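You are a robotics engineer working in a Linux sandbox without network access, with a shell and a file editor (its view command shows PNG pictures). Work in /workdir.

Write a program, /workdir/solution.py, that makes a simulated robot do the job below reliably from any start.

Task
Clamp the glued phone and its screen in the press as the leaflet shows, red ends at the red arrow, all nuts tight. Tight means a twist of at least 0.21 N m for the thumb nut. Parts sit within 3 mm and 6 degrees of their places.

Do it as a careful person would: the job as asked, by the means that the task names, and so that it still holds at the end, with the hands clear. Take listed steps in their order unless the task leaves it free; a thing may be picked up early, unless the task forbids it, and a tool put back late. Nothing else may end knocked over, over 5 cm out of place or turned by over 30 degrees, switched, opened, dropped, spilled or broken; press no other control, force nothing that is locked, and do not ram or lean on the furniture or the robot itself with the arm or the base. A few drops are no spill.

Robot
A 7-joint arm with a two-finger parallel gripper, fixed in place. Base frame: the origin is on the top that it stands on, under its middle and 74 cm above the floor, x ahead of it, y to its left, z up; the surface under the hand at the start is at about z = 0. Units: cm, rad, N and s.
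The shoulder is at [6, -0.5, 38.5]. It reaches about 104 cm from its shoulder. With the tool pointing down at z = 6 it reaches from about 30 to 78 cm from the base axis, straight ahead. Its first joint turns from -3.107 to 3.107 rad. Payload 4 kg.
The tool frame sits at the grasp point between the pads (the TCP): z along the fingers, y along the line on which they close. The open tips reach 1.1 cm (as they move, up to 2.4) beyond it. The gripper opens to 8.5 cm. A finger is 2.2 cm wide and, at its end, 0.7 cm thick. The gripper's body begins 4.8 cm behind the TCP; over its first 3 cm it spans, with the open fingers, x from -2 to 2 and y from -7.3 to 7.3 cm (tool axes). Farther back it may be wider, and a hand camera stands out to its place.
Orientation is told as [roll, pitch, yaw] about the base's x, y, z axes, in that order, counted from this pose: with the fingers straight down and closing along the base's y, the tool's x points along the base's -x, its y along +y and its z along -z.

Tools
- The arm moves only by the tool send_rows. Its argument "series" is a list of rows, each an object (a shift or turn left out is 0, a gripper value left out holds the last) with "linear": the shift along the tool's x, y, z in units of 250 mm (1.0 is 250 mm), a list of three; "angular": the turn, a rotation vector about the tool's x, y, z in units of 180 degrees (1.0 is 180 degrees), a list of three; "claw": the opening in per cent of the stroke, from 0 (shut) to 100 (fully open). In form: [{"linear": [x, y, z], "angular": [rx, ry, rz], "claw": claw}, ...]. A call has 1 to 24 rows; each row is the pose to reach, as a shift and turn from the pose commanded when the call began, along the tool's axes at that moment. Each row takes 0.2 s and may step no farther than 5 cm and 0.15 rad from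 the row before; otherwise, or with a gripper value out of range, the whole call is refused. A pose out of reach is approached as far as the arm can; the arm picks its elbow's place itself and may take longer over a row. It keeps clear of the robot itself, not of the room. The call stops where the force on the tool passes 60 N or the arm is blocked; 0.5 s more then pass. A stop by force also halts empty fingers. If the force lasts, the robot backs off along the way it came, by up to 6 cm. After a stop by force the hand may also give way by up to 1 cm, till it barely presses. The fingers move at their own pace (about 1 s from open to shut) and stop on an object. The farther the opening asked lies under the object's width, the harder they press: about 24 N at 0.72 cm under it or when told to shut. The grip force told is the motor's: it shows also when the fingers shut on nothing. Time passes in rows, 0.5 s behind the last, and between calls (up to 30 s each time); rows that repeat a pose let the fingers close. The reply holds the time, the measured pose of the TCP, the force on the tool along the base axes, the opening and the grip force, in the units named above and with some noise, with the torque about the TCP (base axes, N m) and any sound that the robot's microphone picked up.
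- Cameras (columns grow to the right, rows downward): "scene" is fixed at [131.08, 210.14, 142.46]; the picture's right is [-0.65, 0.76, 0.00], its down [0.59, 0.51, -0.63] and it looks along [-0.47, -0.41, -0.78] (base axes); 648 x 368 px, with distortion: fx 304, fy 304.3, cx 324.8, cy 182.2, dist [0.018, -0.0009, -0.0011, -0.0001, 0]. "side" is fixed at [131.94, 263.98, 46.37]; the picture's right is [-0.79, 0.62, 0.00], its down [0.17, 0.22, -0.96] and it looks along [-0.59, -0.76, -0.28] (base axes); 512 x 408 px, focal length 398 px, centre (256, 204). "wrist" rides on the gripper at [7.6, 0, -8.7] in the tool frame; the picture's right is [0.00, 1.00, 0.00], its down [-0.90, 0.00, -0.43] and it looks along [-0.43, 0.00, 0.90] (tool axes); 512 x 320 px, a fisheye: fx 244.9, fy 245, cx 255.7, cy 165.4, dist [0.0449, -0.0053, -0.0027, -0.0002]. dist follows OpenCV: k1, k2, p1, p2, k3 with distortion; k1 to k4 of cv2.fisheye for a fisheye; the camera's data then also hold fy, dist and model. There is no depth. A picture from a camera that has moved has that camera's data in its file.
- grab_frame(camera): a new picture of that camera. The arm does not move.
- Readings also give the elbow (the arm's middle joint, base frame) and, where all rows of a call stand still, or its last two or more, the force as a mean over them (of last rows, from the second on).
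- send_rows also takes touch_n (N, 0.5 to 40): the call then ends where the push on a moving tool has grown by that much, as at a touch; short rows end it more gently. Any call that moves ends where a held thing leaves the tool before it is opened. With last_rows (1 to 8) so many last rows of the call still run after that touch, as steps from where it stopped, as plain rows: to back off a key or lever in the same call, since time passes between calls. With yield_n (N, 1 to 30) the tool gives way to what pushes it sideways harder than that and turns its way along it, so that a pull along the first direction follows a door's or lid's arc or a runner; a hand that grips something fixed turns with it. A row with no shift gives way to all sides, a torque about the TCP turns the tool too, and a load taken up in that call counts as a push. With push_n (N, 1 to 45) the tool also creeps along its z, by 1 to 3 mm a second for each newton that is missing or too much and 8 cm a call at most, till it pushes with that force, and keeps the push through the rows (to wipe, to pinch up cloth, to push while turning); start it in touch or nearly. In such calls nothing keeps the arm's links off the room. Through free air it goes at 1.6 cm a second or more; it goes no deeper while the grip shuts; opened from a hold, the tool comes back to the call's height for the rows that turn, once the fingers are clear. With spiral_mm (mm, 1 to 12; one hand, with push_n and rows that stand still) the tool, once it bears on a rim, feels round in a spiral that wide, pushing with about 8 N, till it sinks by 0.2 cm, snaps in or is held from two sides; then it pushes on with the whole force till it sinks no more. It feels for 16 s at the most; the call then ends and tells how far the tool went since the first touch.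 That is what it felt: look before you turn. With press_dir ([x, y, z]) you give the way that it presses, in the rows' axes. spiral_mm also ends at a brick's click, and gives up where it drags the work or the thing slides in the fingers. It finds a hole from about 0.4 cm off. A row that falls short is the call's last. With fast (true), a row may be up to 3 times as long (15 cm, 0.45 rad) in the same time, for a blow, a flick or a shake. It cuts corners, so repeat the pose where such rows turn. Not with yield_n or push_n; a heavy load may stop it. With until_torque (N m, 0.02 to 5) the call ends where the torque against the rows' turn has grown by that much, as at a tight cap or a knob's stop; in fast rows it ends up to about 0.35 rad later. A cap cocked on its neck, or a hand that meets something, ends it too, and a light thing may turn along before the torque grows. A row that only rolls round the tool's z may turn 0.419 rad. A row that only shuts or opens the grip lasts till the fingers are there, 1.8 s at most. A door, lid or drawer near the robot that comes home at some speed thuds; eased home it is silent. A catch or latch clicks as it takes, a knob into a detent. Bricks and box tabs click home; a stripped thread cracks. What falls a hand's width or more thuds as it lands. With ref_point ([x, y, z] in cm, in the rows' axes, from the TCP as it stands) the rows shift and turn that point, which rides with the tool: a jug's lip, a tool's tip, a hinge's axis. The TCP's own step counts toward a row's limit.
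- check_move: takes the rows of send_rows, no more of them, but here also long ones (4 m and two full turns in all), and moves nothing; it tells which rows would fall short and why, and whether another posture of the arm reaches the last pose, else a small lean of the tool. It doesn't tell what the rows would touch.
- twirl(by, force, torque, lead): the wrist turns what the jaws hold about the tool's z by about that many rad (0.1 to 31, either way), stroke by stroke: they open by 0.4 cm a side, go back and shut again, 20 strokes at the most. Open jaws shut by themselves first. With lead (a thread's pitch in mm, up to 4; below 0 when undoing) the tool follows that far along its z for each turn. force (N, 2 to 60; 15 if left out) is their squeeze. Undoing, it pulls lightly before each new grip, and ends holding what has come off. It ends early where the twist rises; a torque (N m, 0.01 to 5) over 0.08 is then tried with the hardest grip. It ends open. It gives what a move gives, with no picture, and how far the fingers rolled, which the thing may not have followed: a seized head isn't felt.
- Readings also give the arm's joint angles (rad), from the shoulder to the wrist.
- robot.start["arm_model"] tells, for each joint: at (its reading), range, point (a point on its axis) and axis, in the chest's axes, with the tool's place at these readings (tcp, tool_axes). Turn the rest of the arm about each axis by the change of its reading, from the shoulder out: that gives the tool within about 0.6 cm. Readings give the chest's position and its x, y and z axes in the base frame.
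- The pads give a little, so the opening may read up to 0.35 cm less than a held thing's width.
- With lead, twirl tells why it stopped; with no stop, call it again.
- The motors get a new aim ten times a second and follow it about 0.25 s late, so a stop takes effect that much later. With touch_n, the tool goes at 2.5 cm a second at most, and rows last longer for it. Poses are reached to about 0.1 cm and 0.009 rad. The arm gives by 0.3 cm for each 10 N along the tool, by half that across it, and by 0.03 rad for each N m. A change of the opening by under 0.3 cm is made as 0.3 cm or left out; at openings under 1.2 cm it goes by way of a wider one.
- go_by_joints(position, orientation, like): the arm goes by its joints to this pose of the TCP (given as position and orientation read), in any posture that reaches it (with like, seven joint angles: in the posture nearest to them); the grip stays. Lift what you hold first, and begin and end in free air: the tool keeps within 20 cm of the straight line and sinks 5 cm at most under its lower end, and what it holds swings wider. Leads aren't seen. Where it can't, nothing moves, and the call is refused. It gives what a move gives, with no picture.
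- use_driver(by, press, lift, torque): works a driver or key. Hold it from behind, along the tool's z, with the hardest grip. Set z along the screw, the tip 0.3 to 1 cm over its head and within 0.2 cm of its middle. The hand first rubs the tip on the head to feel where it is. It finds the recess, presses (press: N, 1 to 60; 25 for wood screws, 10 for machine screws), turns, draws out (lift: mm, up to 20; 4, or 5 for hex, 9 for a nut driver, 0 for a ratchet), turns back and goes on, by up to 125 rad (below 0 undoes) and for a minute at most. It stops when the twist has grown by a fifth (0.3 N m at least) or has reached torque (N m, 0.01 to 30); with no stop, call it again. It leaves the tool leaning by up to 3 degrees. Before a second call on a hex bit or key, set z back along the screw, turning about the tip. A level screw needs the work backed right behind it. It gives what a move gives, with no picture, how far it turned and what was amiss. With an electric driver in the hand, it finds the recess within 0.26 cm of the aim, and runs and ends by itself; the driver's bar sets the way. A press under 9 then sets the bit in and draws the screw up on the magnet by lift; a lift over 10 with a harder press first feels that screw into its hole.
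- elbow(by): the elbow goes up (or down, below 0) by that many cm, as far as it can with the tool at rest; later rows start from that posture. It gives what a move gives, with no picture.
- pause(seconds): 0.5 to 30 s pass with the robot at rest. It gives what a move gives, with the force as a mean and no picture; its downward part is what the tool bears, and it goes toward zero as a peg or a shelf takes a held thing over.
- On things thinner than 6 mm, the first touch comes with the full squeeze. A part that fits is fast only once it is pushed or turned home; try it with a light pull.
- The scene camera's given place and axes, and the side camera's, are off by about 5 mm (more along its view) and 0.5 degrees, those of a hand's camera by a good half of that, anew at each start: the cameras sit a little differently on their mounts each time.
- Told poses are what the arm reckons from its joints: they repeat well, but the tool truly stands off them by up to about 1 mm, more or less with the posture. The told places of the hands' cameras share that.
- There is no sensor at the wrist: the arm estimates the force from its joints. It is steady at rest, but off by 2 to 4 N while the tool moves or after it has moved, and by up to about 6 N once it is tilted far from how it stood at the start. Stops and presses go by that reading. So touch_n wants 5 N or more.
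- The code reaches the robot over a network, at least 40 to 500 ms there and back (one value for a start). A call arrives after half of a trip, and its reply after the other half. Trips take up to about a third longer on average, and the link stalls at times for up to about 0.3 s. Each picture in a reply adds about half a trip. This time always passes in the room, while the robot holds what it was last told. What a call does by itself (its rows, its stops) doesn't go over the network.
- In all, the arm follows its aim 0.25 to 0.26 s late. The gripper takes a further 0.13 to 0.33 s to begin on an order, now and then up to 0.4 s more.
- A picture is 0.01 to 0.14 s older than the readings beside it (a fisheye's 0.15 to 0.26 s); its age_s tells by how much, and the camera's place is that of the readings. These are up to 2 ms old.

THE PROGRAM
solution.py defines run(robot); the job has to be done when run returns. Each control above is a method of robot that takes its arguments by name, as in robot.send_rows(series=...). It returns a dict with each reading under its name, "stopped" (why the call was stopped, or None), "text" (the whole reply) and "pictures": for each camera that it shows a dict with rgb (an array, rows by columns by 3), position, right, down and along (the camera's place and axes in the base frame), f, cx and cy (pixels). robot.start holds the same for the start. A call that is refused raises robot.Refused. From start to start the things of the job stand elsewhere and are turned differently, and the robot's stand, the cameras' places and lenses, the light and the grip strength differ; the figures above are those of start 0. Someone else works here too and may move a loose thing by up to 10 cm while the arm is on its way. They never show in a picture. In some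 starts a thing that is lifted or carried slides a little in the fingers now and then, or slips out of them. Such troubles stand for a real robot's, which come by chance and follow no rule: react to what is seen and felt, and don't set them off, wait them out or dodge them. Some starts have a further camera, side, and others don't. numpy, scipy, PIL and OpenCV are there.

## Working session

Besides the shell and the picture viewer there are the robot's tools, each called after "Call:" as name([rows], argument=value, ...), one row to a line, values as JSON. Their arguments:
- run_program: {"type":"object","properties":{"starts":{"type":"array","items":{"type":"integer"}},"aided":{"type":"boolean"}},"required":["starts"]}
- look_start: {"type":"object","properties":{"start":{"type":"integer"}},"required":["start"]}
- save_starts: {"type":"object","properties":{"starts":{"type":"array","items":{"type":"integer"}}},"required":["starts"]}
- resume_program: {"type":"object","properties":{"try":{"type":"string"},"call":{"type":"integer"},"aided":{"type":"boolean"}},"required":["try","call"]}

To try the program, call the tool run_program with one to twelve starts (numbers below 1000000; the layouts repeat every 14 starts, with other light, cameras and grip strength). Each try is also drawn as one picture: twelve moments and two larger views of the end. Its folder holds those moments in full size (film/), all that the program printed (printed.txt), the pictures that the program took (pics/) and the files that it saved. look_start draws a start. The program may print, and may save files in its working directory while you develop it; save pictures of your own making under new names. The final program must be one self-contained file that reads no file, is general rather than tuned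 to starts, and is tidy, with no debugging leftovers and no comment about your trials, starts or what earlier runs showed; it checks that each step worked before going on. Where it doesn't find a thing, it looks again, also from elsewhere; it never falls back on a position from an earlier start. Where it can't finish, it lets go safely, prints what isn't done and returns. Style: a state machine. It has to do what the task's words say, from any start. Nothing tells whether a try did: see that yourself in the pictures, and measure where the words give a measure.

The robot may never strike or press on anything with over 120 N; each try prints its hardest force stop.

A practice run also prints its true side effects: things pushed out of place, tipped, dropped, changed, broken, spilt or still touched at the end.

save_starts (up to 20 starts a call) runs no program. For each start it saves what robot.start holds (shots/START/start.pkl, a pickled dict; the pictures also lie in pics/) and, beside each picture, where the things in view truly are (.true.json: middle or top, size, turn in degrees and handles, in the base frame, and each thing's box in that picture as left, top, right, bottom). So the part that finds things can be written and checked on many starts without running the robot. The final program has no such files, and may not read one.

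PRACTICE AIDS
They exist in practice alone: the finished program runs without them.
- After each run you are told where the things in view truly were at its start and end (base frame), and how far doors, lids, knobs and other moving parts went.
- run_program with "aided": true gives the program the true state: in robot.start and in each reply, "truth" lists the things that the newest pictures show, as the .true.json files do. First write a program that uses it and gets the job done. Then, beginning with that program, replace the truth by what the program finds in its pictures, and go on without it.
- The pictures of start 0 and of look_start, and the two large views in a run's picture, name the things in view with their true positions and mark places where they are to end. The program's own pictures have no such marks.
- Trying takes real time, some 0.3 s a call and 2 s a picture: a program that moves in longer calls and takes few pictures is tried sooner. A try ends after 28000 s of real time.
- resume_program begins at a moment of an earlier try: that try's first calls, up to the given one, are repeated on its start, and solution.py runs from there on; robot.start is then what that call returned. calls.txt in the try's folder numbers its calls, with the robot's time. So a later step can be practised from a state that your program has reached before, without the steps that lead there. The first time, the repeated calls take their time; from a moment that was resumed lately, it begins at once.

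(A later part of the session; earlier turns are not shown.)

```bash
cd /workdir && cat dev/src/60_bench.py dev/src/70_plan.py
```

```text
# ---------------------------------------------------------------------------- what is known of the bench

HEADROOM = 4.3  # the arm travels higher than anything small that may stand about
CAMERA_SLACK = (0.3, 0.3, 0.6, 0.01, 0.01, 0.01)


class Bench:
    """Takes the pictures and keeps what they tell of the room, the loose things and the press."""

    def __init__(self, arm):
        self.arm = arm
        self.camera = Camera(arm.robot.start['pictures']['wrist'], arm.pose)
        self.table, self.walls = None, []
        self.things = []
        self.seated = []  # the parts in the press, posed in the base's frame
        self.held = None  # the part in the hand, posed in the tool's frame
        self.viewpoints = []

    def every(self, *kinds):
        return [thing for thing in self.things if thing.kind in kinds]

    @property
    def base(self):
        return self.every(BASE)[0]

    @property
    def stack(self):
        return [Thing(part.kind, self.base.pose @ part.pose) for part in self.seated]

    def blockers(self):
        """What may stand in the way of a look."""
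        press = self.stack if self.every(BASE) else []
        return STAND + [solid.moved(thing.pose) for thing in self.every(LEAFLET, CARTON) + press for solid in thing.kind.opaque]

    def obstacles(self, without=None):
        return STAND + self.walls + [CEILING] + solids_of([thing for thing in self.things + self.stack if thing is not without])

    def airspace(self):
        floor = HEADROOM if self.every(LEAFLET) else TALLEST
        solids = [solid for solid in self.obstacles() if solid.top > floor]
        return Space(self.arm.kinematics, solids + [FLOOR.moved(shift(Z * floor))], self.arm.opening,
                     self.held.solids if self.held else ())

    def look(self):
        self.arm.rest()
        picture = self.arm.robot.grab_frame(camera='wrist')['pictures']['wrist']
        return View(self.camera, picture, self.arm.pose, self.arm.opening)

    def look_from(self, tools, costs):
        """Takes a picture from the best of these tool poses, given what each costs besides its posture."""
        space = self.airspace()
        clear = np.isfinite(costs) & (space.hand_gap(tools) > 2)
        order = np.flatnonzero(clear)[np.argsort(costs[clear])][:80]
        if not len(order):
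            raise Trouble('there is no free place to look from')
        joints, strain = self.arm.postures(tools[order], space)
        best = np.argmin(strain + costs[order])
        if not np.isfinite(strain[best]):
            raise Trouble('no place to look from is in reach')
        self.arm.travel(joints[best], space)
        return self.look()

    def look_at(self, point, distance, bearing):
        """A picture of the point from about that distance, with the camera on about that side."""
        yaw, pitch, farther = grid(np.arange(-6, 6) * math.pi / 6, (-0.9, -0.6, -0.3, 0, 0.3, 0.6), (1, 1.4, 2)).T
        aim = apply(self.camera.mount, np.multiply.outer(distance * farther, (0, -0.1, 1)))
        tools = shift(point) @ about(Z, bearing + yaw) @ DOWNWARD @ about(Y, pitch) @ shift(-aim)
        eyes = (tools @ self.camera.mount)[:, :3, 3]
        hidden = np.array([any(solid.hides(eye, point + Z) for solid in self.blockers()) for eye in eyes])
        slant = np.arccos(unit(eyes - point)[:, 2])
        return self.look_from(tools, np.abs(yaw) + 2 * np.maximum(0, slant - 0.45) + 2 * (farther - 1) + 5 * hidden)

    def look_around(self):
        """Three pictures from high up, which tell where the table and the walls are."""
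        x, y = self.arm.pose[:2, 3] - self.arm.kinematics.shoulder[:2]
        azimuth = np.clip(math.atan2(y, x), -1, 1)
        x, y = self.arm.kinematics.shoulder[:2] + 42 * np.array([math.cos(azimuth), math.sin(azimuth)])
        views = [self.look_from((level(x, y, 42, azimuth + yaw) @ DOWNWARD)[None], np.zeros(1))
                 for yaw in np.array([2, 0, -2]) * math.copysign(1, self.arm.joints[6])]
        self.camera.balance(views)
        self.measure_room(views)
        return views

    def measure_room(self, views):
        self.table = find_table(views)
        self.walls = find_walls(self.table, views)

    def look_over(self, views, count):
        """These pictures and more, up to the count, until they cover the table."""
        while len(views) < count and (view := self.next_view(views)):
            views = views + [view]
            if not self.things:
                self.measure_room(views)
        return views

    def next_view(self, views):
        """A picture from where most is to be seen that these views leave out; None if little is left."""
        shoulder = self.arm.kinematics.shoulder * (1, 1, 0)
        cells = grid(np.arange(-100, 120, 6), np.arange(-110, 110, 6), [0])
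        cells = cells[(self.table.distance(cells) < 3) & (norm(cells - shoulder) < 110) & (STAND[1].distance(cells) > 1)]
        cells[::3, 2] = 9
        blockers = self.blockers()

        def quality(eye):
            local = apply(invert(eye), cells)
            seen = sample(self.camera.mask(STROKE), self.camera.pixels(local))
            for solid in blockers:
                seen *= ~solid.hides(eye[:3, 3], cells)
            return seen * np.minimum(1, 50 ** 2 * eye[2, 3] / norm(local) ** 3)

        radius, azimuth, yaw, pitch = grid((32, 46, 60, 72), np.arange(-2.1, 2.2, 0.3), np.arange(-2, 2.1), (0, 0.45, -0.45)).T
        tools = shift(shoulder + 34 * Z) @ about(Z, azimuth) @ shift(np.outer(radius, X)) @ about(Z, yaw) @ DOWNWARD @ about(Y, pitch)
        tools = tools[self.table.distance(tools[:, :3, 3] * (1, 1, 0)) < 5]
        for earlier in self.viewpoints[-12:]:
            tools = tools[apart(tools, earlier) > 8]
        have = sum(quality(view.eye) for view in views) + np.zeros(len(cells))
        gains = np.array([np.minimum(quality(eye), np.maximum(0, 2 - have)) @ np.exp(-have) for eye in tools @ self.camera.mount])
        if gains.max(initial=0) < 8:
            return None
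        view = self.look_from(tools, -2.5 * np.log(gains + 1e-3))
        self.viewpoints.append(view.tool)
        return view

    def calibrate(self, views):
        """Finds the base and, from its holes and edges, how the camera sits on the hand."""
        results, before = [], self.camera.correction
        for rough, score in spot(BASE, views, self.table, self.blockers())[:4]:
            self.camera.correction = np.eye(4)
            pose, support = fit(BASE.outlines, rough.pose, views, rough.slack, self.blockers(), 1.5, camera_slack=CAMERA_SLACK)
            results.append((support > 0.7, score, pose, self.camera.correction))
        found, _, pose, correction = max(results, key=lambda result: result[:2], default=(False,) * 4)
        self.camera.correction = correction if found else before
        if not found:
            raise Trouble('the base is not to be seen')
        self.things = [thing for thing in self.things if thing.kind is not BASE] + [Thing(BASE, pose)]

    def take_stock(self, kinds, views, area, fallen=False):
        """Looks for those things of these kinds that are not yet known."""
        covered = [part for part in self.stack if part.kind in FLATS][:-1]
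        for kind in kinds:
            if self.missing(kind):
                others = self.things + [part for part in self.stack if all((part.pose != low.pose).any() for low in covered)]
                self.things += locate(kind, views, area, self.blockers(), others, fallen)[:self.missing(kind)]

    def missing(self, kind):
        return kind.count - sum(thing.kind is kind for thing in self.things + self.seated + [self.held] * bool(self.held))

    def review(self, views, area):
        """Brings what is known of the area up to date: what is gone is forgotten, and what is missing is looked for."""
        views = [self.past_load(view) for view in views]

        def is_in_view(thing):
            return area.distance(thing.middle) < 0 and any(view.shows(thing.middle + Z, self.blockers()) for view in views)

        if is_in_view(self.base) and not self.follow_press(views):
            self.find_press(views)
        for thing in filter(is_in_view, self.every(TRAY, RACK) + self.every(*PARTS)):
            if not self.follow(thing, views) and thing.kind in PARTS:
                self.things.remove(thing)
        self.take_stock(PARTS, views, area, fallen=True)

    def follow(self, thing, views):
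        """Measures a loose thing anew; returns whether the pictures show it about where it was."""
        blockers = self.blockers() + self.base.solids[1:]
        seen, support = thing.measured(views, blockers, 0.9)
        if support < 0.55:
            return False
        thing.pose = seen.pose
        if not thing.kind.is_round:
            beneath = [other for other in self.things + self.stack if other.middle[2] < thing.middle[2]]
            pose, other = fit(thing.kind.outlines, thing.resting(beneath), views, (0.3, 0.3, 0.04, 0.002, 0.002, 0.03), blockers, 0.4)
            if other > support - 0.12:
                thing.pose = pose
        return True

    def past_load(self, view):
        return view.without([solid.moved(self.held.pose) for solid in self.held.kind.opaque]) if self.held else view

    def measure_press(self, pose, views, reach):
        outlines = BASE.outlines + [outline.moved(part.pose) for part in self.seated for outline in part.kind.outlines
                                    if part.kind not in FLATS]
        solids = BASE.body + [solid.moved(part.pose) for part in self.seated for solid in part.kind.opaque]
        blockers = STAND + solids_of(self.every(LEAFLET, CARTON)) + [solid.moved(pose) for solid in solids]
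        return fit(outlines, pose, views, (reach, reach, 0.05, 0, 0, 0.06 * reach), blockers, reach)

    def follow_press(self, views):
        """Measures the base, with the parts in it, anew; returns whether it is about where it was."""
        pose, support = self.measure_press(self.base.pose, [self.past_load(view) for view in views], 0.5)
        if support > 0.5:
            self.base.pose = pose
        return support > 0.5

    def find_press(self, views):
        """Finds the base again after it has been moved."""
        roughs = spot(BASE, views, self.table, STAND)[:4]
        pose, support = max((self.measure_press(rough.pose, views, 1.5) for rough, _ in roughs),
                            key=lambda pair: pair[1], default=(None, 0))
        if support < 0.5:
            raise Trouble('the base is not to be seen')
        self.base.pose = pose

    def follow_held(self, view):
        """Measures how the part sits in the fingers; returns whether the picture shows it there."""
        kind = self.held.kind
        pads = view.tool @ shift(Z * (tip_reach(view.opening) - 0.5))
        slack = (0.4, 0.02, 0.4, 0.01, 0.1, 0.1 if kind is PLATE else 0.01)
        squash = np.diag([1, view.opening / kind.width if kind is PAD else 1, 1, 1])
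        outlines = [outline.moved(squash) for outline in kind.outlines]
        pose, support = fit(outlines, view.tool @ self.held.pose, [view], slack, reach=0.7, frame=pads)
        if support > 0.5:
            self.held.pose = invert(view.tool) @ pose
        return support > 0.5


# ---------------------------------------------------------------------------- choosing grasps

LEANS = np.radians(np.arange(-60, 61, 12))
LOOK_BACK = 11  # so far before a grasp the hand stops for its first picture
OPEN_BY, RELEASE_BY = 1.9, 0.9
PARKING_COST = 10.0
HANDY = 48  # the arm works best this far from its shoulder


def ways_out(tools):
    """Straight ways to a part and away with it: between the hand's axis and the vertical, or bent away from the stand."""
    back = -tools[:, :3, 2]
    places, plate = tools[:, :2, 3], STAND[0].corners()[:, :2]
    away = np.c_[unit(places - np.clip(places, plate.min(0) + 2, plate.max(0) - 2)), np.zeros(len(tools))]
    return LOOK_BACK * unit(np.array([unit(back + Z), back, unit(back + Z) + 0.5 * away, back + 0.5 * away]))


def leaning(opening, leans):
    """Tool poses whose fingers close on the z axis with their lowest corner at z = 0."""
    across = -1.1 * np.clip(leans / 0.8, -1, 1)
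    rise = (1.1 - np.abs(across)) * np.abs(np.sin(leans))
    tips = np.outer(across, X) + tip_reach(opening) * Z
    return shift(np.outer(rise, Z)) @ DOWNWARD @ about(Y, leans) @ shift(-tips)


def grasps(thing):
    """Tool poses that grip the thing as it lies, and how awkward each is."""
    kind, stance = thing.kind, thing.pose @ shift(Z * thing.kind.tip_height)
    spins, offsets = ((0, math.pi), (0, -1.5, 1.5, -3, 3, -4.5, 4.5)) if kind in FLATS else (SPINS, (0,))
    if thing.is_lying:
        stance = level(*thing.middle[:2], thing.underside + 0.15, math.atan2(thing.pose[1, 2], thing.pose[0, 2]))
        spins, offsets = (0, math.pi), (0.7,) if kind is PEG else (-0.3, 0, 0.3)
    spin, offset, lean = grid(spins, offsets, LEANS[1:-1] if kind in FLATS else LEANS).T
    return stance @ shift(np.outer(offset, X)) @ about(Z, spin) @ leaning(kind.width, lean), 0.6 * np.abs(offset) + 3 * lean ** 2


@dataclass
class Move:
    """A tool pose to work at, the way from there to where the hand comes from, and the posture at that place."""
    cost: float = np.inf
    tool: np.ndarray = None
    way: np.ndarray = None
    joints: np.ndarray = None
    pull: np.ndarray = None  # for towing


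def cheapest(moves):
    return min(moves, key=lambda move: move.cost, default=Move())


class Planner:
    """Weighs up the ways to take a part and to set it down."""

    def __init__(self, arm, bench):
        self.arm, self.bench = arm, bench
        self.failed = []  # tool poses at which the work went wrong

    def rate(self, tools, ways, extra, opening, floor, thing=None):
        """Those of the tool poses that the hand can get to on one of the ways, the cheapest first.

        The finger tips may go down to the floor, and so are not kept off what lies lower. The thing
        is what they go for: it is not in their way, but has to get clear of the stand itself.
        """
        kinematics = self.arm.kinematics
        for tool in self.failed:
            extra = extra + 4 * (norm(tools[:, :3, 3] - tool[:3, 3]) + 3 * norm(rotation_of(invert(tool) @ tools)) < 1.4)
        space = Space(kinematics, [solid for solid in self.bench.obstacles(thing) if solid.top > floor + 0.3], opening)
        body = np.vstack([solid.corners() for solid in space.hand[4:]])
        lowest = (tools[:, 2, :3] @ body.T).min(1) + tools[:, 2, 3]
        index = np.flatnonzero(np.isfinite(extra) & (lowest > floor + 1.2) & (tools[:, 2, 2] < -0.4))
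        if not len(index):
            return []
        joints, costs = self.arm.postures(tools[index], space)
        moves, left = [], np.isfinite(costs)
        for number, way in enumerate(ways[:, index]):
            chosen = np.flatnonzero(left)
            if not len(chosen):
                break
            shifts = shift(np.multiply.outer((0, 0.12, 0.3, 0.45, 0.65, 1), way[chosen]))
            gap = np.min([space.hand_gap(moved @ tools[index[chosen]], 2.0) for moved in shifts], axis=0)
            if thing and opening:
                gap = np.minimum(gap, STAND[0].distance(apply(shifts, thing.solids[0].skin())).min((0, 2), initial=2.0))
            starts, reached = kinematics.solve(shifts[-1] @ tools[index[chosen]], joints[chosen], steps=6)
            fine = reached & (gap > 0.2) & (space.arm_gap(starts) > 0.5)
            total = costs[chosen] + extra[index[chosen]] + 2 * np.maximum(0, 1.5 - gap) ** 2 + 0.1 * number
            moves += [Move(total[i], tools[index[chosen[i]]], way[chosen[i]], starts[i]) for i in np.flatnonzero(fine)]
            left[chosen[fine & (gap > 1)]] = False
        return sorted(moves, key=lambda move: move.cost)

    def placing(self, held, goals, height, drop, extra=0.0, thing=None):
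        """The best way to set the held part down on one of the goals, coming from where its underside is that high.

        Where the finger tips stand out below the part, it may be let go above the goal by up to the drop.
        """
        kind = held.kind
        tools, floor = goals @ invert(held.pose), Thing(kind, goals[0]).underside
        tips = np.vstack([solid.corners() for solid in finger_solids(kind.width)[:2]])
        lifts = np.clip(floor - 0.1 - (tools[:, 2, :3] @ tips.T).min(1) - tools[:, 2, 3], 0, None)
        extra = extra + 3 * tilt_of(tools) ** 2 + np.where(lifts < drop, 2 * lifts, np.inf)
        ways = np.outer(height - floor - lifts, Z)[None]
        return cheapest(self.rate(shift(np.outer(lifts, Z)) @ tools, ways, extra, kind.width + RELEASE_BY, floor, thing))

    def seating(self, held, seat, thing=None):
        goals = alike(held.kind, self.bench.base.pose @ seat)
        upright = tilt_of(goals @ invert(held.pose)) < 0.12
        drop = 1.2 if held.kind is BUSH else 0.3
        return self.placing(held, goals, POST_TOP + 1.6, drop, np.where(upright | (held.kind is not NUT), 0, np.inf), thing)

    def parking(self, held):
        """The best way to set the held part down on a free and handy spot of the table, to take it anew there."""
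        kind, table = held.kind, self.bench.table
        radius, azimuth = grid(np.arange(34, 67, 3), np.arange(-1.8, 1.8, 0.07)).T
        spots = self.arm.kinematics.shoulder * (1, 1, 0) + radius[:, None] * about(Z, azimuth)[:, :3, 0]
        room = np.min([solid.distance(spots + 0.5 * Z) for solid in self.bench.obstacles()], axis=0)
        edge = (table.extent[:2] - np.abs(apply(invert(table.pose), spots)[:, :2])).min(1)
        room = np.minimum(room, edge - 3) - max(norm(kind.body[0].extent[:2]), 2.5)
        costs = np.where(room > 0.8, 0.02 * norm(spots - self.arm.pose[:3, 3]) + 0.4 * np.maximum(0, 4 - room), np.inf)
        best = Move()
        for index in np.argsort(costs)[:12]:
            if costs[index] < best.cost:
                goals = alike(kind, shift(spots[index])) if kind.is_round else shift(spots[index]) @ about(Z, SPINS)
                best = cheapest([best, self.placing(held, goals, HEADROOM + 2.2, 2.0, costs[index])])
        return best

    def picking(self, thing, seat):
        """The best way to take the thing, counting what it then costs to seat it or, failing that, to park it."""
        tools, awkward = grasps(thing)
        best = Move()
        for pick in self.rate(tools, ways_out(tools), awkward, thing.kind.width + OPEN_BY, thing.underside, thing)[:24]:
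            if pick.cost < best.cost:
                if seat is not None:
                    onward = self.seating(Thing(thing.kind, invert(pick.tool) @ thing.pose), seat, thing)
                    pick.cost += min(onward.cost, PARKING_COST)
                best = cheapest([best, pick])
        return best

    def tows(self, thing):
        """Spots on a flat thing and pulls to draw them along by, the most promising first."""
        others = [other for other in self.bench.things + self.bench.stack if other is not thing]
        trays = self.bench.every(TRAY)
        solids = [STAND[1]] + solids_of([other for other in others if other not in trays])
        body, options = thing.kind.body[0], []
        for along, heading, length in grid((-2.4, 0, 4) if thing.kind is PHONE else (-4.6, 0, 4.6), SPINS[::2], (4.5, 8)):
            spot = np.array([along, -0.7 * (thing.kind is PHONE), body.top])  # on the phone's battery, clear of the glue
            pull = length * about(Z, heading)[:3, 0]
            poses = thing.towed(spot, pull)
            rims = apply(poses[1:], body.skin()[:64]).reshape(-1, 3)
            room = min(min(solid.distance(rims * (1, 1, 0) + Z).min() for solid in solids), 2)
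            if room < 0.3 or self.bench.table.distance(rims * (1, 1, 0)).max() > 0.1:
                continue
            climb = (ground(rims, trays) - rims[:, 2]).max()
            on_tray = (ground(apply(poses, [spot])[:, 0], trays) > 0).mean()
            end = Thing(thing.kind, Thing(thing.kind, poses[-1]).resting(trays))
            tools, awkward = grasps(end)
            picks = self.rate(tools, ways_out(tools), awkward, thing.kind.width + OPEN_BY, end.underside, thing)
            cost = min(cheapest(picks).cost, 15) + 0.2 * abs(self.arm.radius(end.middle) - HANDY) + 0.2 * length
            options.append((cost + 3 * max(climb, 0) + 2 * on_tray - room, spot, pull))
        return [option[1:] for option in sorted(options, key=lambda option: option[0])]

    def towing(self, thing):
        """The best way to draw a flat thing, with the shut finger tips on top of it, to where it can be taken."""
        spin, lean = grid(SPINS, LEANS).T
        for spot, pull in self.tows(thing):
            tools = shift(apply(thing.pose, [spot])[0]) @ about(Z, spin) @ leaning(0, lean)
            floor = thing.underside
            for move in self.rate(tools, ways_out(tools), 3 * lean ** 2, 0, floor, thing)[:6]:
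                along = shift(np.outer((0.33, 0.67, 1), pull)) @ move.tool
                if len(self.rate(along, np.tile(move.way, (1, 3, 1)), np.zeros(3), 0, floor, thing)) == 3:
                    move.pull = pull
                    return move
        return Move()

    def turning(self, nut):
        """The best way to bring the fingers round a nut that sits on its post."""
        tools = nut.pose @ shift(Z * NUT.tip_height) @ about(Z, SPINS) @ leaning(NUT.width, np.zeros(1))
        return cheapest(self.rate(tools, np.tile(4 * Z, (1, len(tools), 1)), np.zeros(len(tools)), NUT.width + 1.2, POST_TOP))
```

```bash
cd /workdir && cat dev/src/80_job.py dev/trace.py
```

```text
# ---------------------------------------------------------------------------- the job

THREAD_PITCH = 1.25  # mm
SNUG, TIGHT = 0.1, 0.3  # N m; tight is safely over the 0.21 asked for
NUT_HOME = 6.6  # a nut whose underside is lower than this bears on its bush
PATIENCE = 60  # so many states may pass without a step being done


@dataclass
class Step:
    """A part goes to a seat in the base's frame; from the entry height on, pegs, posts or a hole guide it."""
    kind: Kind
    seat: np.ndarray
    entry: float


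def leaflet_steps():
    layers = ((PAD, 1.4), (PHONE, 2.4), (SCREEN, 3.1), (PAD, 3.35))
    return ([Step(PEG, shift([x, y, 0.4]), BASE_TOP) for x, y in HOLES]
            + [Step(kind, shift(Z * height), 4.2) for kind, height in layers]
            + [Step(PLATE, shift(Z * 4.35), POST_TOP)]
            + [Step(BUSH, shift([x, y, 5.15]), POST_TOP) for x, y in POSTS]
            + [Step(NUT, shift([x, y, 7.5]), POST_TOP) for x, y in POSTS])


class Job:
    """The state machine. Each state is a method that returns the next one, or None at the end."""

    def __init__(self, robot):
        self.arm = Arm(robot)
        self.bench = Bench(self.arm)
        self.planner = Planner(self.arm, self.bench)
        self.steps = leaflet_steps()
        self.views = []  # the pictures of the survey
        self.part = None  # the loose part that is being fetched
        self.move = None  # where the hand works, or is to work next
        self.exit = None  # where the hand has to go back to before it may travel
        self.focus = None  # where to look if something goes wrong
        self.turns = []  # how far each try of a nut has turned it
        self.effort = 0

    def run(self):
        state = self.survey
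        while state:
            self.effort += 1
            try:
                state = state() if self.effort < PATIENCE else self.give_up()
            except (Trouble, self.arm.robot.Refused) as trouble:
                state = self.after_setback(trouble)

    def after_setback(self, trouble):
        print(f'Setback: {trouble}.')
        if isinstance(trouble, Dropped):
            self.bench.held, self.focus = None, self.arm.pose[:3, 3] * (1, 1, 0)
        elif self.move and self.move.tool is not None:
            self.planner.failed.append(self.move.tool)
        self.move = None
        return self.recover

    @property
    def step(self):
        return self.steps[0]

    def step_done(self):
        self.effort, self.planner.failed = 0, []
        return self.choose

    def approach(self):
        """Travels to where the way to the planned work begins."""
        self.focus = self.move.tool[:3, 3] * (1, 1, 0)
        self.arm.travel(self.move.joints, self.bench.airspace())
        self.exit = self.arm.pose[:3, 3]

    def back_out(self):
        if self.exit is not None:
            self.arm.glide(shift(self.exit - self.arm.pose[:3, 3]) @ self.arm.pose, 1.0)
        self.exit = None

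    def advance(self, target):
        if self.arm.glide(target, 0.5, touch_n=10):
            raise Trouble('the hand met something on its way')

    def sees_hold(self, view):
        """Whether the picture shows how the part sits in the fingers."""
        kind = self.bench.held.kind
        if self.arm.opening < kind.width - 0.6:
            raise Dropped(f'the {kind.name} has left the fingers')
        return self.bench.follow_held(view)

    def check_press(self, view):
        if not self.bench.follow_press([view]):
            raise Trouble('the base is not where it was')

    def let_go(self):
        kind, self.bench.held = self.bench.held.kind, None
        self.arm.grip(kind.width + RELEASE_BY)
        self.back_out()

    # ---- finding things

    def survey(self):
        """Looks the table over from high up, for the room and the large things."""
        arm, bench = self.arm, self.bench
        arm.glide(shift(Z * max(0, 38 - arm.pose[2, 3])) @ arm.pose)
        self.views = bench.look_over(bench.look_around(), 11)
        bench.calibrate(self.views)
        bench.take_stock(FIXTURES, self.views, bench.table)
        return self.calibrate

    def calibrate(self):
        """Measures the base and the camera from close by, and then finds the parts in all the pictures."""
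        bench = self.bench
        close = [bench.look_at(bench.base.middle, distance, yaw_of(bench.base.pose) + side * math.pi / 2)
                 for side, distance in enumerate((30, 20, 22, 20))]
        bench.calibrate(close)
        bench.take_stock(FIXTURES + PARTS, self.views + close, bench.table)
        self.views = []
        return self.search if any(bench.missing(kind) for kind in PARTS) else self.choose

    def search(self):
        """Looks the whole table over again, from other places, for what is missing."""
        bench = self.bench
        self.effort += 10
        views = bench.look_over([], 8)
        if not bench.follow_press(views):
            bench.find_press(views)
        bench.take_stock(FIXTURES, views, bench.table)
        bench.take_stock(PARTS, views, bench.table, fallen=True)
        return self.carry if bench.held else self.choose

    def recover(self):
        """Backs away from where something went wrong."""
        if self.views or not self.bench.every(BASE):
            self.bench.things, self.effort = [], self.effort + 10
            return self.survey
        if self.exit is not None and not self.bench.held and self.part:
            self.arm.grip(max(self.arm.opening, self.part.kind.width + RELEASE_BY))
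        try:
            self.back_out()
        finally:
            self.exit = None
        return self.search if self.focus is None else self.examine

    def examine(self):
        """Looks closely at the place in question, from three sides."""
        bench, place, self.focus = self.bench, self.focus, None
        bearing = math.atan2(*(place - self.arm.kinematics.shoulder)[1::-1])
        views = [bench.look_at(place, distance, bearing + side) for distance, side in ((26, -1.2), (36, 0), (26, 1.2))]
        bench.review(views, Solid(shift(place), (22, 22, 20)))
        return self.carry if bench.held else self.choose

    # ---- fetching a part

    def choose(self):
        """Picks the part for the next step and a way to take it. What has strayed into the press comes first."""
        bench = self.bench
        if not self.steps:
            return self.tighten
        for part in bench.every(self.step.kind):
            if part.kind is not NUT and part.lies_at(bench.base.pose @ self.step.seat):
                bench.things.remove(part)
                bench.seated.append(Thing(part.kind, self.steps.pop(0).seat))
                return self.step_done()
        strays = [part for part in bench.every(*PARTS) if ground(part.middle[None], [bench.base])[0] > 0]
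        parts = strays or bench.every(self.step.kind)
        if not parts:
            return self.search
        for self.part in sorted(parts, key=lambda part: abs(self.arm.radius(part.middle) - HANDY)):
            self.move = self.planner.picking(self.part, self.step.seat if self.part.kind is self.step.kind else None)
            if self.move.tool is not None:
                return self.take
        if self.part.kind in FLATS:
            self.move = self.planner.towing(self.part)
            if self.move.tool is not None:
                return self.drag
        self.focus = self.part.middle * (1, 1, 0)
        raise Trouble(f'there is no way to take the {self.part.kind.name}')

    def drag(self):
        """Draws a flat part that cannot be taken where it lies to a better place."""
        arm, bench, part, move = self.arm, self.bench, self.part, self.move
        planned, touch = part.middle, invert(part.pose) @ move.tool
        arm.grip(0)
        self.approach()
        if not bench.follow(part, [bench.look()]) or norm(part.middle - planned) > 1.5:
            self.move = None
            raise Trouble(f'the {part.kind.name} is not where it was')
        self.advance(shift(0.1 * move.way) @ part.pose @ touch)
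        if not arm.glide(shift(-0.6 * Z) @ part.pose @ touch, 0.15, touch_n=5):
            raise Trouble(f'the finger tips do not feel the {part.kind.name}')
        arm.glide(shift(move.pull) @ arm.pose, 0.4, **arm.pressing(7))
        arm.glide(shift(Z) @ arm.pose)
        self.exit, self.focus = self.exit + move.pull, (part.middle + move.pull) * (1, 1, 0)
        self.back_out()
        return self.examine

    def take(self):
        """Closes in on the part, measuring it twice on the way, grips it and lifts it."""
        arm, bench, part, move = self.arm, self.bench, self.part, self.move
        planned, grasp = part.middle, invert(part.pose) @ move.tool
        arm.grip(part.kind.width + OPEN_BY)
        self.approach()
        views = []
        for share in (0.4, 0.15):
            views.append(bench.look())
            if not (bench.follow(part, views[-1:]) and bench.follow(part, views)):
                self.move = None
                raise Trouble(f'the {part.kind.name} is not where it was')
            if norm(part.middle - planned) > 1.5:
                self.back_out()
                return self.choose
            self.advance(shift(share * move.way) @ part.pose @ grasp)
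        target = part.pose @ grasp
        arm.glide(target, 0.3, touch_n=8)
        if norm(arm.pose[:3, 3] - target[:3, 3]) > 0.35:
            raise Trouble('the fingers met something')
        arm.grip(part.kind.width - 1.0)
        if abs(arm.opening - part.kind.width + 0.1) > 0.35:
            raise Trouble(f'the fingers missed the {part.kind.name}')
        bench.things.remove(part)
        bench.held = Thing(part.kind, invert(grasp))
        self.back_out()
        return self.carry

    def carry(self):
        """Brings the part over its seat or, if this grip does not allow that, over a free spot."""
        bench = self.bench
        self.move, state = Move(), self.seat
        if self.sees_hold(bench.look()) and bench.held.kind is self.step.kind:
            self.move = self.planner.seating(bench.held, self.step.seat)
        if self.move.cost > PARKING_COST:
            self.move, state = self.planner.parking(bench.held), self.park
        if self.move.tool is None:
            raise Trouble(f'there is no place to set the {bench.held.kind.name} down')
        self.approach()
        return state

    def park(self):
        """Sets the part down on the table, to be taken anew from there."""
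        arm, bench = self.arm, self.bench
        goal = self.move.tool @ bench.held.pose
        self.sees_hold(bench.look())
        arm.glide(shift(Z) @ goal @ invert(bench.held.pose), 0.5, touch_n=8)
        arm.glide(shift(-0.1 * Z) @ goal @ invert(bench.held.pose), 0.15, touch_n=6)
        bench.things.append(Thing(bench.held.kind, arm.pose @ bench.held.pose))
        self.let_go()
        return self.choose

    # ---- putting it in the press

    def seat(self):
        """Lowers the part to its seat, measuring it and the base twice on the way."""
        arm, bench, step = self.arm, self.bench, self.step
        goal, planned = invert(bench.base.pose) @ self.move.tool @ bench.held.pose, bench.held.middle

        def tool_at(height):
            return shift(Z * height) @ bench.base.pose @ goal @ invert(bench.held.pose)

        def is_down():
            return arm.pose[2, 3] - tool_at(0)[2, 3] < 0.3

        entry = step.entry - step.seat[2, 3]
        for clearance in (1.0, 0.5):
            view = bench.look()
            if not self.sees_hold(view) or norm(bench.held.middle - planned) > 0.4:
                self.back_out()
                return self.carry
            self.check_press(view)
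            self.advance(tool_at(entry + clearance))
        arm.glide(tool_at(0.05 if step.kind in FLATS else -0.2), 0.15, touch_n=6 if step.kind.is_round else 10)
        if step.kind.is_round and not is_down():
            arm.feel_for_hole()
        self.sees_hold(bench.look())
        if not is_down():
            raise Trouble(f'the {step.kind.name} does not go down to its seat')
        if step.kind is NUT:
            return self.screw
        self.let_go()
        return self.confirm

    def confirm(self):
        """Checks that the part has stayed in its seat."""
        bench, view = self.bench, self.bench.look()
        bench.follow_press([view])
        part = Thing(self.step.kind, bench.base.pose @ self.step.seat)
        bench.things.append(part)
        if not (bench.follow(part, [view]) and part.lies_at(bench.base.pose @ self.step.seat)):
            raise Trouble(f'the {part.kind.name} does not show in its seat')
        return self.choose

    def measure_nut(self, nut):
        """Measures how far down its post the nut is, which is posed in the base's frame."""
        bench, view = self.bench, self.bench.look()
        bench.follow_press([view])
        pose, support = fit(NUT.outlines, bench.base.pose @ nut.pose, [view], (0.05, 0.05, 0.4, 0, 0, 0), reach=0.5)
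        if support < 0.5:
            raise Trouble('the nut is not on its post')
        nut.pose = shift(Z * ((invert(bench.base.pose) @ pose)[2, 3] - nut.pose[2, 3])) @ nut.pose

    def round_nut(self, nut):
        """The tool's pose with the fingers round the nut, turned as it is now."""
        place = (self.bench.base.pose @ nut.pose)[:3, 3] + NUT.tip_height * Z
        return level(*place, yaw_of(self.arm.pose)) @ leaning(NUT.width, np.zeros(1))[0]

    def screw(self):
        """Runs the nut down its post until it is snug."""
        arm, bench = self.arm, self.bench
        nut, bench.held = Thing(NUT, self.step.seat), None
        for _ in range(8):
            snug, rolled = arm.twirl(4 * math.pi, SNUG, THREAD_PITCH)
            self.measure_nut(nut)
            if snug:
                break
            arm.glide(self.round_nut(nut), 0.3)
        self.back_out()
        bench.seated.append(nut)
        self.steps.pop(0)
        return self.step_done()

    def tighten(self):
        """Tightens the nuts crosswise, round after round, until none of them gives any more."""
        arm, bench = self.arm, self.bench
        if len(self.turns) >= 8:
            return self.finish
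        nut = bench.seated[len(self.turns) % 4 - 4]
        self.move = self.planner.turning(Thing(NUT, bench.base.pose @ nut.pose))
        if self.move.tool is None:
            raise Trouble('a nut is out of reach')
        arm.grip(NUT.width + 1.2)
        self.approach()
        self.measure_nut(nut)
        self.advance(self.round_nut(nut))
        tight, rolled = arm.twirl(2 * math.pi, TIGHT, THREAD_PITCH)
        self.back_out()
        if not tight:
            raise Trouble('the nut has not come tight')
        self.turns.append(rolled)
        return self.step_done()

    # ---- the end

    def finish(self):
        self.bench.look_at(self.bench.base.middle, 36, 0.0)
        print('Done: the press is assembled and all four nuts are tight.')

    def give_up(self):
        """Sets down what the hand holds, draws the hand back and says what is left to do."""
        arm, bench = self.arm, self.bench
        with contextlib.suppress(Trouble, arm.robot.Refused):
            self.back_out()
            self.move = self.planner.parking(bench.held) if bench.held else Move()
            if self.move.tool is not None:
                self.approach()
                self.park()
        with contextlib.suppress(Trouble, arm.robot.Refused):
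            if bench.held:
                self.exit = arm.pose[:3, 3]
                arm.glide(shift(-arm.pose[2, 3] * Z) @ arm.pose, 0.3, touch_n=6)
                self.let_go()
        print('Not done:', ', '.join([step.kind.name for step in self.steps] + ['tightening the nuts']))


def run(robot):
    Job(robot).run()
import pickle, time, traceback
_log = open('log.txt', 'w'); _views = []; _job = [None]; _state = ['']; _t0 = time.time()
def _P(*a): print(*a, file=_log, flush=True)
def _f(v, n=2): return np.round(np.asarray(v, float), n).tolist()
_NAMES = {'base': 'press base', 'peg': 'stop peg', 'pad': 'silicone pad', 'phone': 'glued phone', 'screen': 'new screen', 'plate': 'clear press plate', 'bush': 'spring bush', 'nut': 'thumb nut'}
_truth = [None]; _H = dict(base=8.2, peg=3.8, pad=1, phone=.7, screen=.3, plate=3.8, bush=1.4, nut=1.5)
def _vs_truth(kind, pose):
    ts = [t for t in _truth[0] or [] if t['name'] == _NAMES.get(kind.name)]
    if not ts: return ''
    c = apply(pose, [[0, 0, _H[kind.name] / 2]])[0]; t = min(ts, key=lambda t: norm(c - t['centre']))
    return f"err {_f(c - t['centre'])} yaw {0 if kind.is_round else (math.degrees(yaw_of(pose)) - t['yaw'] + 90) % 180 - 90:.1f} tilt {math.degrees(tilt_of(pose)):.1f}/{t['tilt']}"
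class _Robot:
    def __init__(s, r): s._r = r; s.start = r.start; s.Refused = r.Refused; s.n = 0
    def __getattr__(s, name):
        def call(**k):
            s.n += 1
            try: r = getattr(s._r, name)(**k)
            except s._r.Refused as e: _P(f'  #{s.n}', name, 'REFUSED', e, _f(_job[0].arm.joints), '->', _f(k.get('like', [])), _f(k.get('position', []), 1)); raise
            if name == 'grab_frame': _truth[0] = r.get('truth'); s.picture = r['pictures'][k['camera']]
            elif name != 'pause':
                opts = {a: b for a, b in k.items() if a not in ('series', 'position', 'orientation', 'like', 'press_dir')}
                if 'series' in k and 'claw' in k['series'][0]: opts['claw'] = round(k['series'][0]['claw'])
                if name != 'go_by_joints' or r.get('stopped') or _VERBOSE:
                    _P(f'  #{s.n}', name, opts or '', 't', round(r.get('time_s', 0)), _f(r.get('position', [])), 'F', _f(r.get('contact_force', []), 0), 'op', r.get('opening'), r.get('stopped') or '', *([r.get('fingers rolled'), r.get('strokes'), _f(r['ft_torque'])] if name == 'twirl' else []))
                if 'short' in r.get('text', ''): _P('   TEXT', r['text'][:400].replace('\n', ' | '))
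            return r
        return call
_VERBOSE = False
_fit = fit
def fit(outlines, pose, views, slack, *a, **k):
    p, s = _fit(outlines, pose, views, slack, *a, **k)
    if _state[0] not in ('survey', 'calibrate', 'search', 'examine') or 'camera_slack' in k and s > 0.5:
        kind = next(x for x in FIXTURES + PARTS if x.outlines[0].tint is outlines[0].tint and x.outlines[0].points.shape == outlines[0].points.shape and np.allclose(x.outlines[0].points[:, ::2], outlines[0].points[:, ::2]))
        _P(f'  fit {kind.name} v{len(_views) - 1}x{len(views)} s={s:.2f} d={_f(p[:3, 3] - pose[:3, 3])} r={_f(np.degrees(rotation_of(p @ invert(pose))), 1)} z={p[2, 3]:.2f}', _vs_truth(kind, p), *([_f(views[0].camera.correction[:3, 3]), _f(np.degrees(rotation_of(views[0].camera.correction)))] if 'camera_slack' in k else []))
    return p, s
_look = Bench.look
def _look2(self):
    v = _look(self); j = _job[0]
    _views.append(dict(picture=self.arm.robot.picture, tool=v.tool, opening=v.opening, joints=self.arm.joints, truth=_truth[0], state=_state[0], call=self.arm.robot.n, correction=self.camera.correction, gain=self.camera.gain,
                       things=[(t.kind.name, t.pose) for t in self.things], seated=[(t.kind.name, t.pose) for t in self.seated], held=self.held and (self.held.kind.name, self.held.pose), part=j.part and (j.part.kind.name, j.part.pose)))
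    return v
Bench.look = _look2
_states = {}
def _pack(x):
    if isinstance(x, Kind): return ('@kind', x.name)
    if isinstance(x, (Thing, Solid, Move, Step)): return ('@' + type(x).__name__, {k: _pack(v) for k, v in vars(x).items()})
    if isinstance(x, list): return [_pack(v) for v in x]
    return copy.deepcopy(x)
def _unpack(x):
    if isinstance(x, tuple) and x and isinstance(x[0], str) and x[0] == '@kind': return next(k for k in FIXTURES + PARTS if k.name == x[1])
    if isinstance(x, tuple) and x and isinstance(x[0], str) and x[0][:1] == '@': return globals()[x[0][1:]](**{k: _unpack(v) for k, v in x[1].items()})
    if isinstance(x, list): return [_unpack(v) for v in x]
    return x
def _keep(j, name):
    b = j.bench
    _states.setdefault(j.arm.robot.n, dict(state=name, job={k: _pack(v) for k, v in vars(j).items() if k not in ('arm', 'bench', 'planner', 'views') and not callable(v)},
        bench={k: _pack(v) for k, v in vars(b).items() if k not in ('arm', 'camera')}, camera=(b.camera.correction, b.camera.gain)))
def _wrap(name):
    f = getattr(Job, name)
    def g(self, *a):
        _state[0] = name; _P(f'{name.upper()} #{self.arm.robot.n} {self.steps[0].kind.name if self.steps else ""} left {len(self.steps)} ({time.time() - _t0:.0f}s)', *a)
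        if not a: _keep(self, name)
        before = list(self.bench.things); r = f(self, *a)
        if name in ('choose', 'carry') and self.move is not None and self.move.tool is not None: _P(f'  move cost {self.move.cost:.1f} at {_f(self.move.tool[:3, 3], 1)} lean {math.degrees(tilt_of(self.move.tool)):.0f} q {_f(self.move.joints, 1)}', '' if self.move.pull is None else f'pull {_f(self.move.pull, 1)}')
        if name in ('examine', 'search'): _P('  things', [(t.kind.name, _f(t.middle, 1), round(math.degrees(tilt_of(t.pose))), _vs_truth(t.kind, t.pose)) for t in self.bench.things if t not in before])
        if name in ('calibrate', 'examine', 'search'): _P('  missing', {k.name: self.bench.missing(k) for k in FIXTURES + PARTS if self.bench.missing(k)}, 'walls', len(self.bench.walls))
        return r
    setattr(Job, name, g)
for _n in 'survey calibrate choose take carry park seat screw confirm after_setback search drag tighten make_room recover finish give_up inspect examine'.split():
    if hasattr(Job, _n): _wrap(_n)
def run(robot):
    r = _Robot(robot); first = None
    if '_RESUME' in globals():
        folder, n = _RESUME; d = pickle.load(open(f'/workdir/runs/{folder}/states.pkl', 'rb')); now = r.start; r.start = d['start']; r.n = n; st = d['states'][n]
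        j = Job(r); j.arm.note(robot.pause(seconds=0.5)); r.n += 1; b = j.bench; b.camera.correction, b.camera.gain = st['camera']
        for k, v in st['job'].items(): setattr(j, k, _unpack(v))
        for k, v in st['bench'].items(): setattr(b, k, _unpack(v))
        j.part = next((t for t in b.things if j.part and t.kind is j.part.kind and np.allclose(t.pose, j.part.pose)), j.part)
        first = getattr(j, st['state']); _states.update({k: v for k, v in d['states'].items() if k < n})
    else: j = Job(r)
    _job[0] = j
    if '_prepare' in globals(): first = _prepare(j) or first
    try:
        if first:
            def once(): del j.survey; return first
            j.survey = once
        j.run()
    except Exception: _P(traceback.format_exc()); print(traceback.format_exc()[-600:])
    finally:
        pickle.dump(dict(views=_views), open('views.pkl', 'wb'))
        pickle.dump(dict(start={k: v for k, v in r.start.items() if k != 'truth'}, states=_states), open('states.pkl', 'wb'))
```

```bash
cd /workdir && cat lg py && cat tmp/f.py tmp/e.py dev/data.py && ls runs | tail -20 && nproc
```

```text
#!/bin/sh
# lg RUN [from-pattern] [to-pattern]: compact log
sed -e 's/; the commanded pose.*//' -e 's/send_rows//' -e 's/the force on the tool changed by as much as was asked/TOUCH/' -e "s/'touch_n': /t/" -e 's/, /,/g' -e 's/-0\.0\([],]\)/0\1/g' -e 's/\.0\([],]\)/\1/g' /workdir/runs/$1*/log.txt | sed -n "/${2:-.}/,/${3:-NEVER}/p" | cut -c1-200
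#!/bin/sh
PYTHONPATH=/workdir/dev:$PYTHONPATH exec python3 "$@"
from data import *
cam,views=load_run(sys.argv[1]); ids=eval(sys.argv[2]); z=float(sys.argv[3]) if len(sys.argv)>3 else 1.5; ims=[]
for i in ids:
    v=views[i]; nxt=views[min(i+1,len(views)-1)]; items=[]
    if v.held: items=[(v.held.kind.outlines,v.tool@(nxt.held or v.held).pose)]
    elif v.state=='take': items=[(v.part.kind.outlines,v.part.pose)]
    im=draw(v,items if len(sys.argv)<5 else [],z); cv2.putText(im,f'{i} {v.state}',(5,20),0,.6,(255,255,0),2); ims.append(im)
sheet(ims,int(1600//(512*z)))
from data import *
import core
cam,views=load_run(sys.argv[1]); kinds=sys.argv[2].split(','); last=[0]
_fit=core.fit
def fit2(*a,**k):
    p,s=_fit(*a,**k); last[0]=s; return p,s
core.fit=fit2
for i,v in enumerate(views):
    if len(sys.argv)>3 and i not in eval(sys.argv[3]): continue
    b=bench_at(cam,v)
    if v.held and v.held.kind.name in kinds and v.state not in('search',):
        b.follow_held(v); print(i,v.state,v.held.kind.name,f's={last[0]:.2f}',vs_truth(v,v.held.kind,v.tool@b.held.pose),'inhand',f(b.held.pose[:3,3]))
    elif v.state=='take' and v.part.kind.name in kinds:
        b.follow(v.part,[v]); print(i,v.state,v.part.kind.name,f's={last[0]:.2f}',vs_truth(v,v.part.kind,v.part.pose))
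        if views[i-1].state=='take': b.follow(v.part,[views[i-1],v]); print('   x2',f's={last[0]:.2f}',vs_truth(v,v.part.kind,v.part.pose))
import sys,os,pickle,glob,numpy as np,cv2
sys.path.insert(0,'/workdir/dev')
from core import *
def load_survey(path):
    log=pickle.load(open(path,'rb')); cam=Camera(log[0]['picture'],log[0]['tool'])
    views=[View(cam,e['picture'],e['tool'],e['opening']) for e in log]; cam.balance(views[:4])
    truth=[]
    for e in log:
        tr=e.get('truth') or []
        for t in tr:
            if not any(o['name']==t['name'] and np.hypot(*(np.array(o['centre'][:2])-t['centre'][:2]))<1.0 for o in truth): truth.append(t)
    return cam,views,truth
def sheet(ims,nc,path='/workdir/tmp/a.png'):
    ims=[np.clip(i,0,255).astype(np.uint8) for i in ims]; ims=[np.dstack([i]*3) if i.ndim==2 else i for i in ims]
    h=max(i.shape[0] for i in ims); w=max(i.shape[1] for i in ims)
    ims=[np.pad(i,((0,h-i.shape[0]),(0,w-i.shape[1]),(0,0))) for i in ims]
    while len(ims)%nc: ims.append(np.zeros_like(ims[0]))
    cv2.imwrite(path,np.vstack([np.hstack(ims[k:k+nc]) for k in range(0,len(ims),nc)])[...,::-1])
def load_close(folder,names,opening=8.5):
    views=[];cam=None;truth=[]
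    for n in names:
        d=pickle.load(open(f'/workdir/runs/{folder}/{n}.pkl','rb')); p=d['pictures']['wrist']; op=opening
        if os.path.exists(f'/workdir/runs/{folder}/{n}_r.pkl'): op=pickle.load(open(f'/workdir/runs/{folder}/{n}_r.pkl','rb'))['opening']
        if cam is None:
            st=pickle.load(open(f'/workdir/shots/{folder.split("start")[1]}/start.pkl','rb')); T=shift(st['position'])@turn(Rotation.from_euler('xyz',st['orientation']).as_rotvec())@UPRIGHT_TOOL
            cam=Camera(st['pictures']['wrist'],T)
        v=View(cam,p,told_place(p)@invert(cam.mount),op); v.truth=d.get('truth'); views.append(v)
    cam.balance(views)
    return cam,views
def draw(view,items,zoom=1,centre=None,half=None):
    im=np.clip(view.colours*160,0,255).astype(np.uint8); o=np.zeros(2)
    if centre is not None:
        p=view.pixels(np.array(centre,float)); h=int(245/norm(centre-view.eye[:3,3])*half); o=np.round(p)-h
        im=cv2.warpAffine(im,np.float32([[1,0,-o[0]],[0,1,-o[1]]]),(2*h,2*h)); zoom=zoom/(2*h)
    im=cv2.resize(im,None,fx=zoom,fy=zoom,interpolation=cv2.INTER_CUBIC)
    for outlines,pose in items:
        for ol in outlines:
            for q in view.pixels(ol.moved(pose).trace(view.eye[:3,3])[0]): cv2.circle(im,tuple(((q-o+.5)*zoom*4-2).astype(int).tolist()),3,(255,0,255),-1,cv2.LINE_AA,2)
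    return im
def true_pose(t):
    return level(*t['centre'][:2],t['centre'][2]-t['size'][2]/2,math.radians(t['yaw']))
def rectify(view,pose,hx,hy,z,res):
    ax,ay=np.arange(-hx,hx,res)+res/2,np.arange(-hy,hy,res)+res/2
    return np.ascontiguousarray(sample(view.colours,view.pixels(apply(pose,grid(ax,ay,[z])))).reshape(len(ax),-1,3).transpose(1,0,2)[::-1]*160)
KINDS={k.name:k for k in FIXTURES+PARTS}
def load_run(name):
    d=pickle.load(open(glob.glob(f'/workdir/runs/{name}*/views.pkl')[0],'rb')); L=d['views']; cam=Camera(L[0]['picture'],L[0]['tool']); cam.correction=L[-1]['correction']; cam.gain=L[-1]['gain']; views=[]
    for e in L:
        v=View(cam,e['picture'],e['tool'],e['opening']); v.e=e; v.things=[Thing(KINDS[k],p) for k,p in e['things']]; v.seated=[Thing(KINDS[k],p) for k,p in e['seated']]
        v.held=e['held'] and Thing(KINDS[e['held'][0]],e['held'][1]); v.part=e['part'] and Thing(KINDS[e['part'][0]],e['part'][1]); v.state=e['state']; v.truth=e['truth']; views.append(v)
    return cam,views
def show(v,size=384,half=None):
    if v.held: t=Thing(v.held.kind,v.tool@v.held.pose)
    elif v.state=='take' or not v.seated and v.part: t=v.part
    else: t=[t for t in v.things if t.kind is BASE][0]
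    items=[(t.kind.outlines,t.pose)]+[(BASE.outlines,b.pose) for b in v.things if b.kind is BASE and b is not t]
    return draw(v,items,size,t.middle,half or norm(t.kind.body[0].extent)+2)
NAMES = {'base': 'press base', 'peg': 'stop peg', 'pad': 'silicone pad', 'phone': 'glued phone', 'screen': 'new screen', 'plate': 'clear press plate', 'bush': 'spring bush', 'nut': 'thumb nut'}
HT = dict(base=8.2, peg=3.8, pad=1, phone=.7, screen=.25, plate=3.8, bush=1.4, nut=1.5)
def f(v,n=2): return np.round(np.asarray(v,float),n).tolist()
def vs_truth(v,kind,pose):
    ts=[t for t in v.truth or [] if t['name']==NAMES.get(kind.name)]
    if not ts: return f'tilt {math.degrees(tilt_of(pose)):.1f} z {pose[2,3]:.2f}'
    c=apply(pose,[[0,0,HT[kind.name]/2]])[0]; t=min(ts,key=lambda t:norm(c-t['centre']))
    return f"err {f(c-t['centre'])} yaw {0 if kind.is_round else (math.degrees(yaw_of(pose))-t['yaw']+90)%180-90:.1f} tilt {math.degrees(tilt_of(pose)):.1f}/{t['tilt']} z {pose[2,3]:.2f}"
def bench_at(cam,v):
    b=Bench.__new__(Bench); b.camera=cam; b.things=[Thing(t.kind,t.pose) for t in v.things]; b.seated=v.seated; b.held=v.held and Thing(v.held.kind,v.held.pose); b.walls=[]; b.table=Solid.span((-40,110),(-80,90),(0,0)); return b
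010_start6
010_start7
010_start8
010_start9
011_start12
011_start13
011_start16
011_start19
011_start21
011_start28
011_start29
011_start4
012_start0
013_start0
014_start0
015_start0
016_start14
016_start15
016_start19
016_start27
2
```

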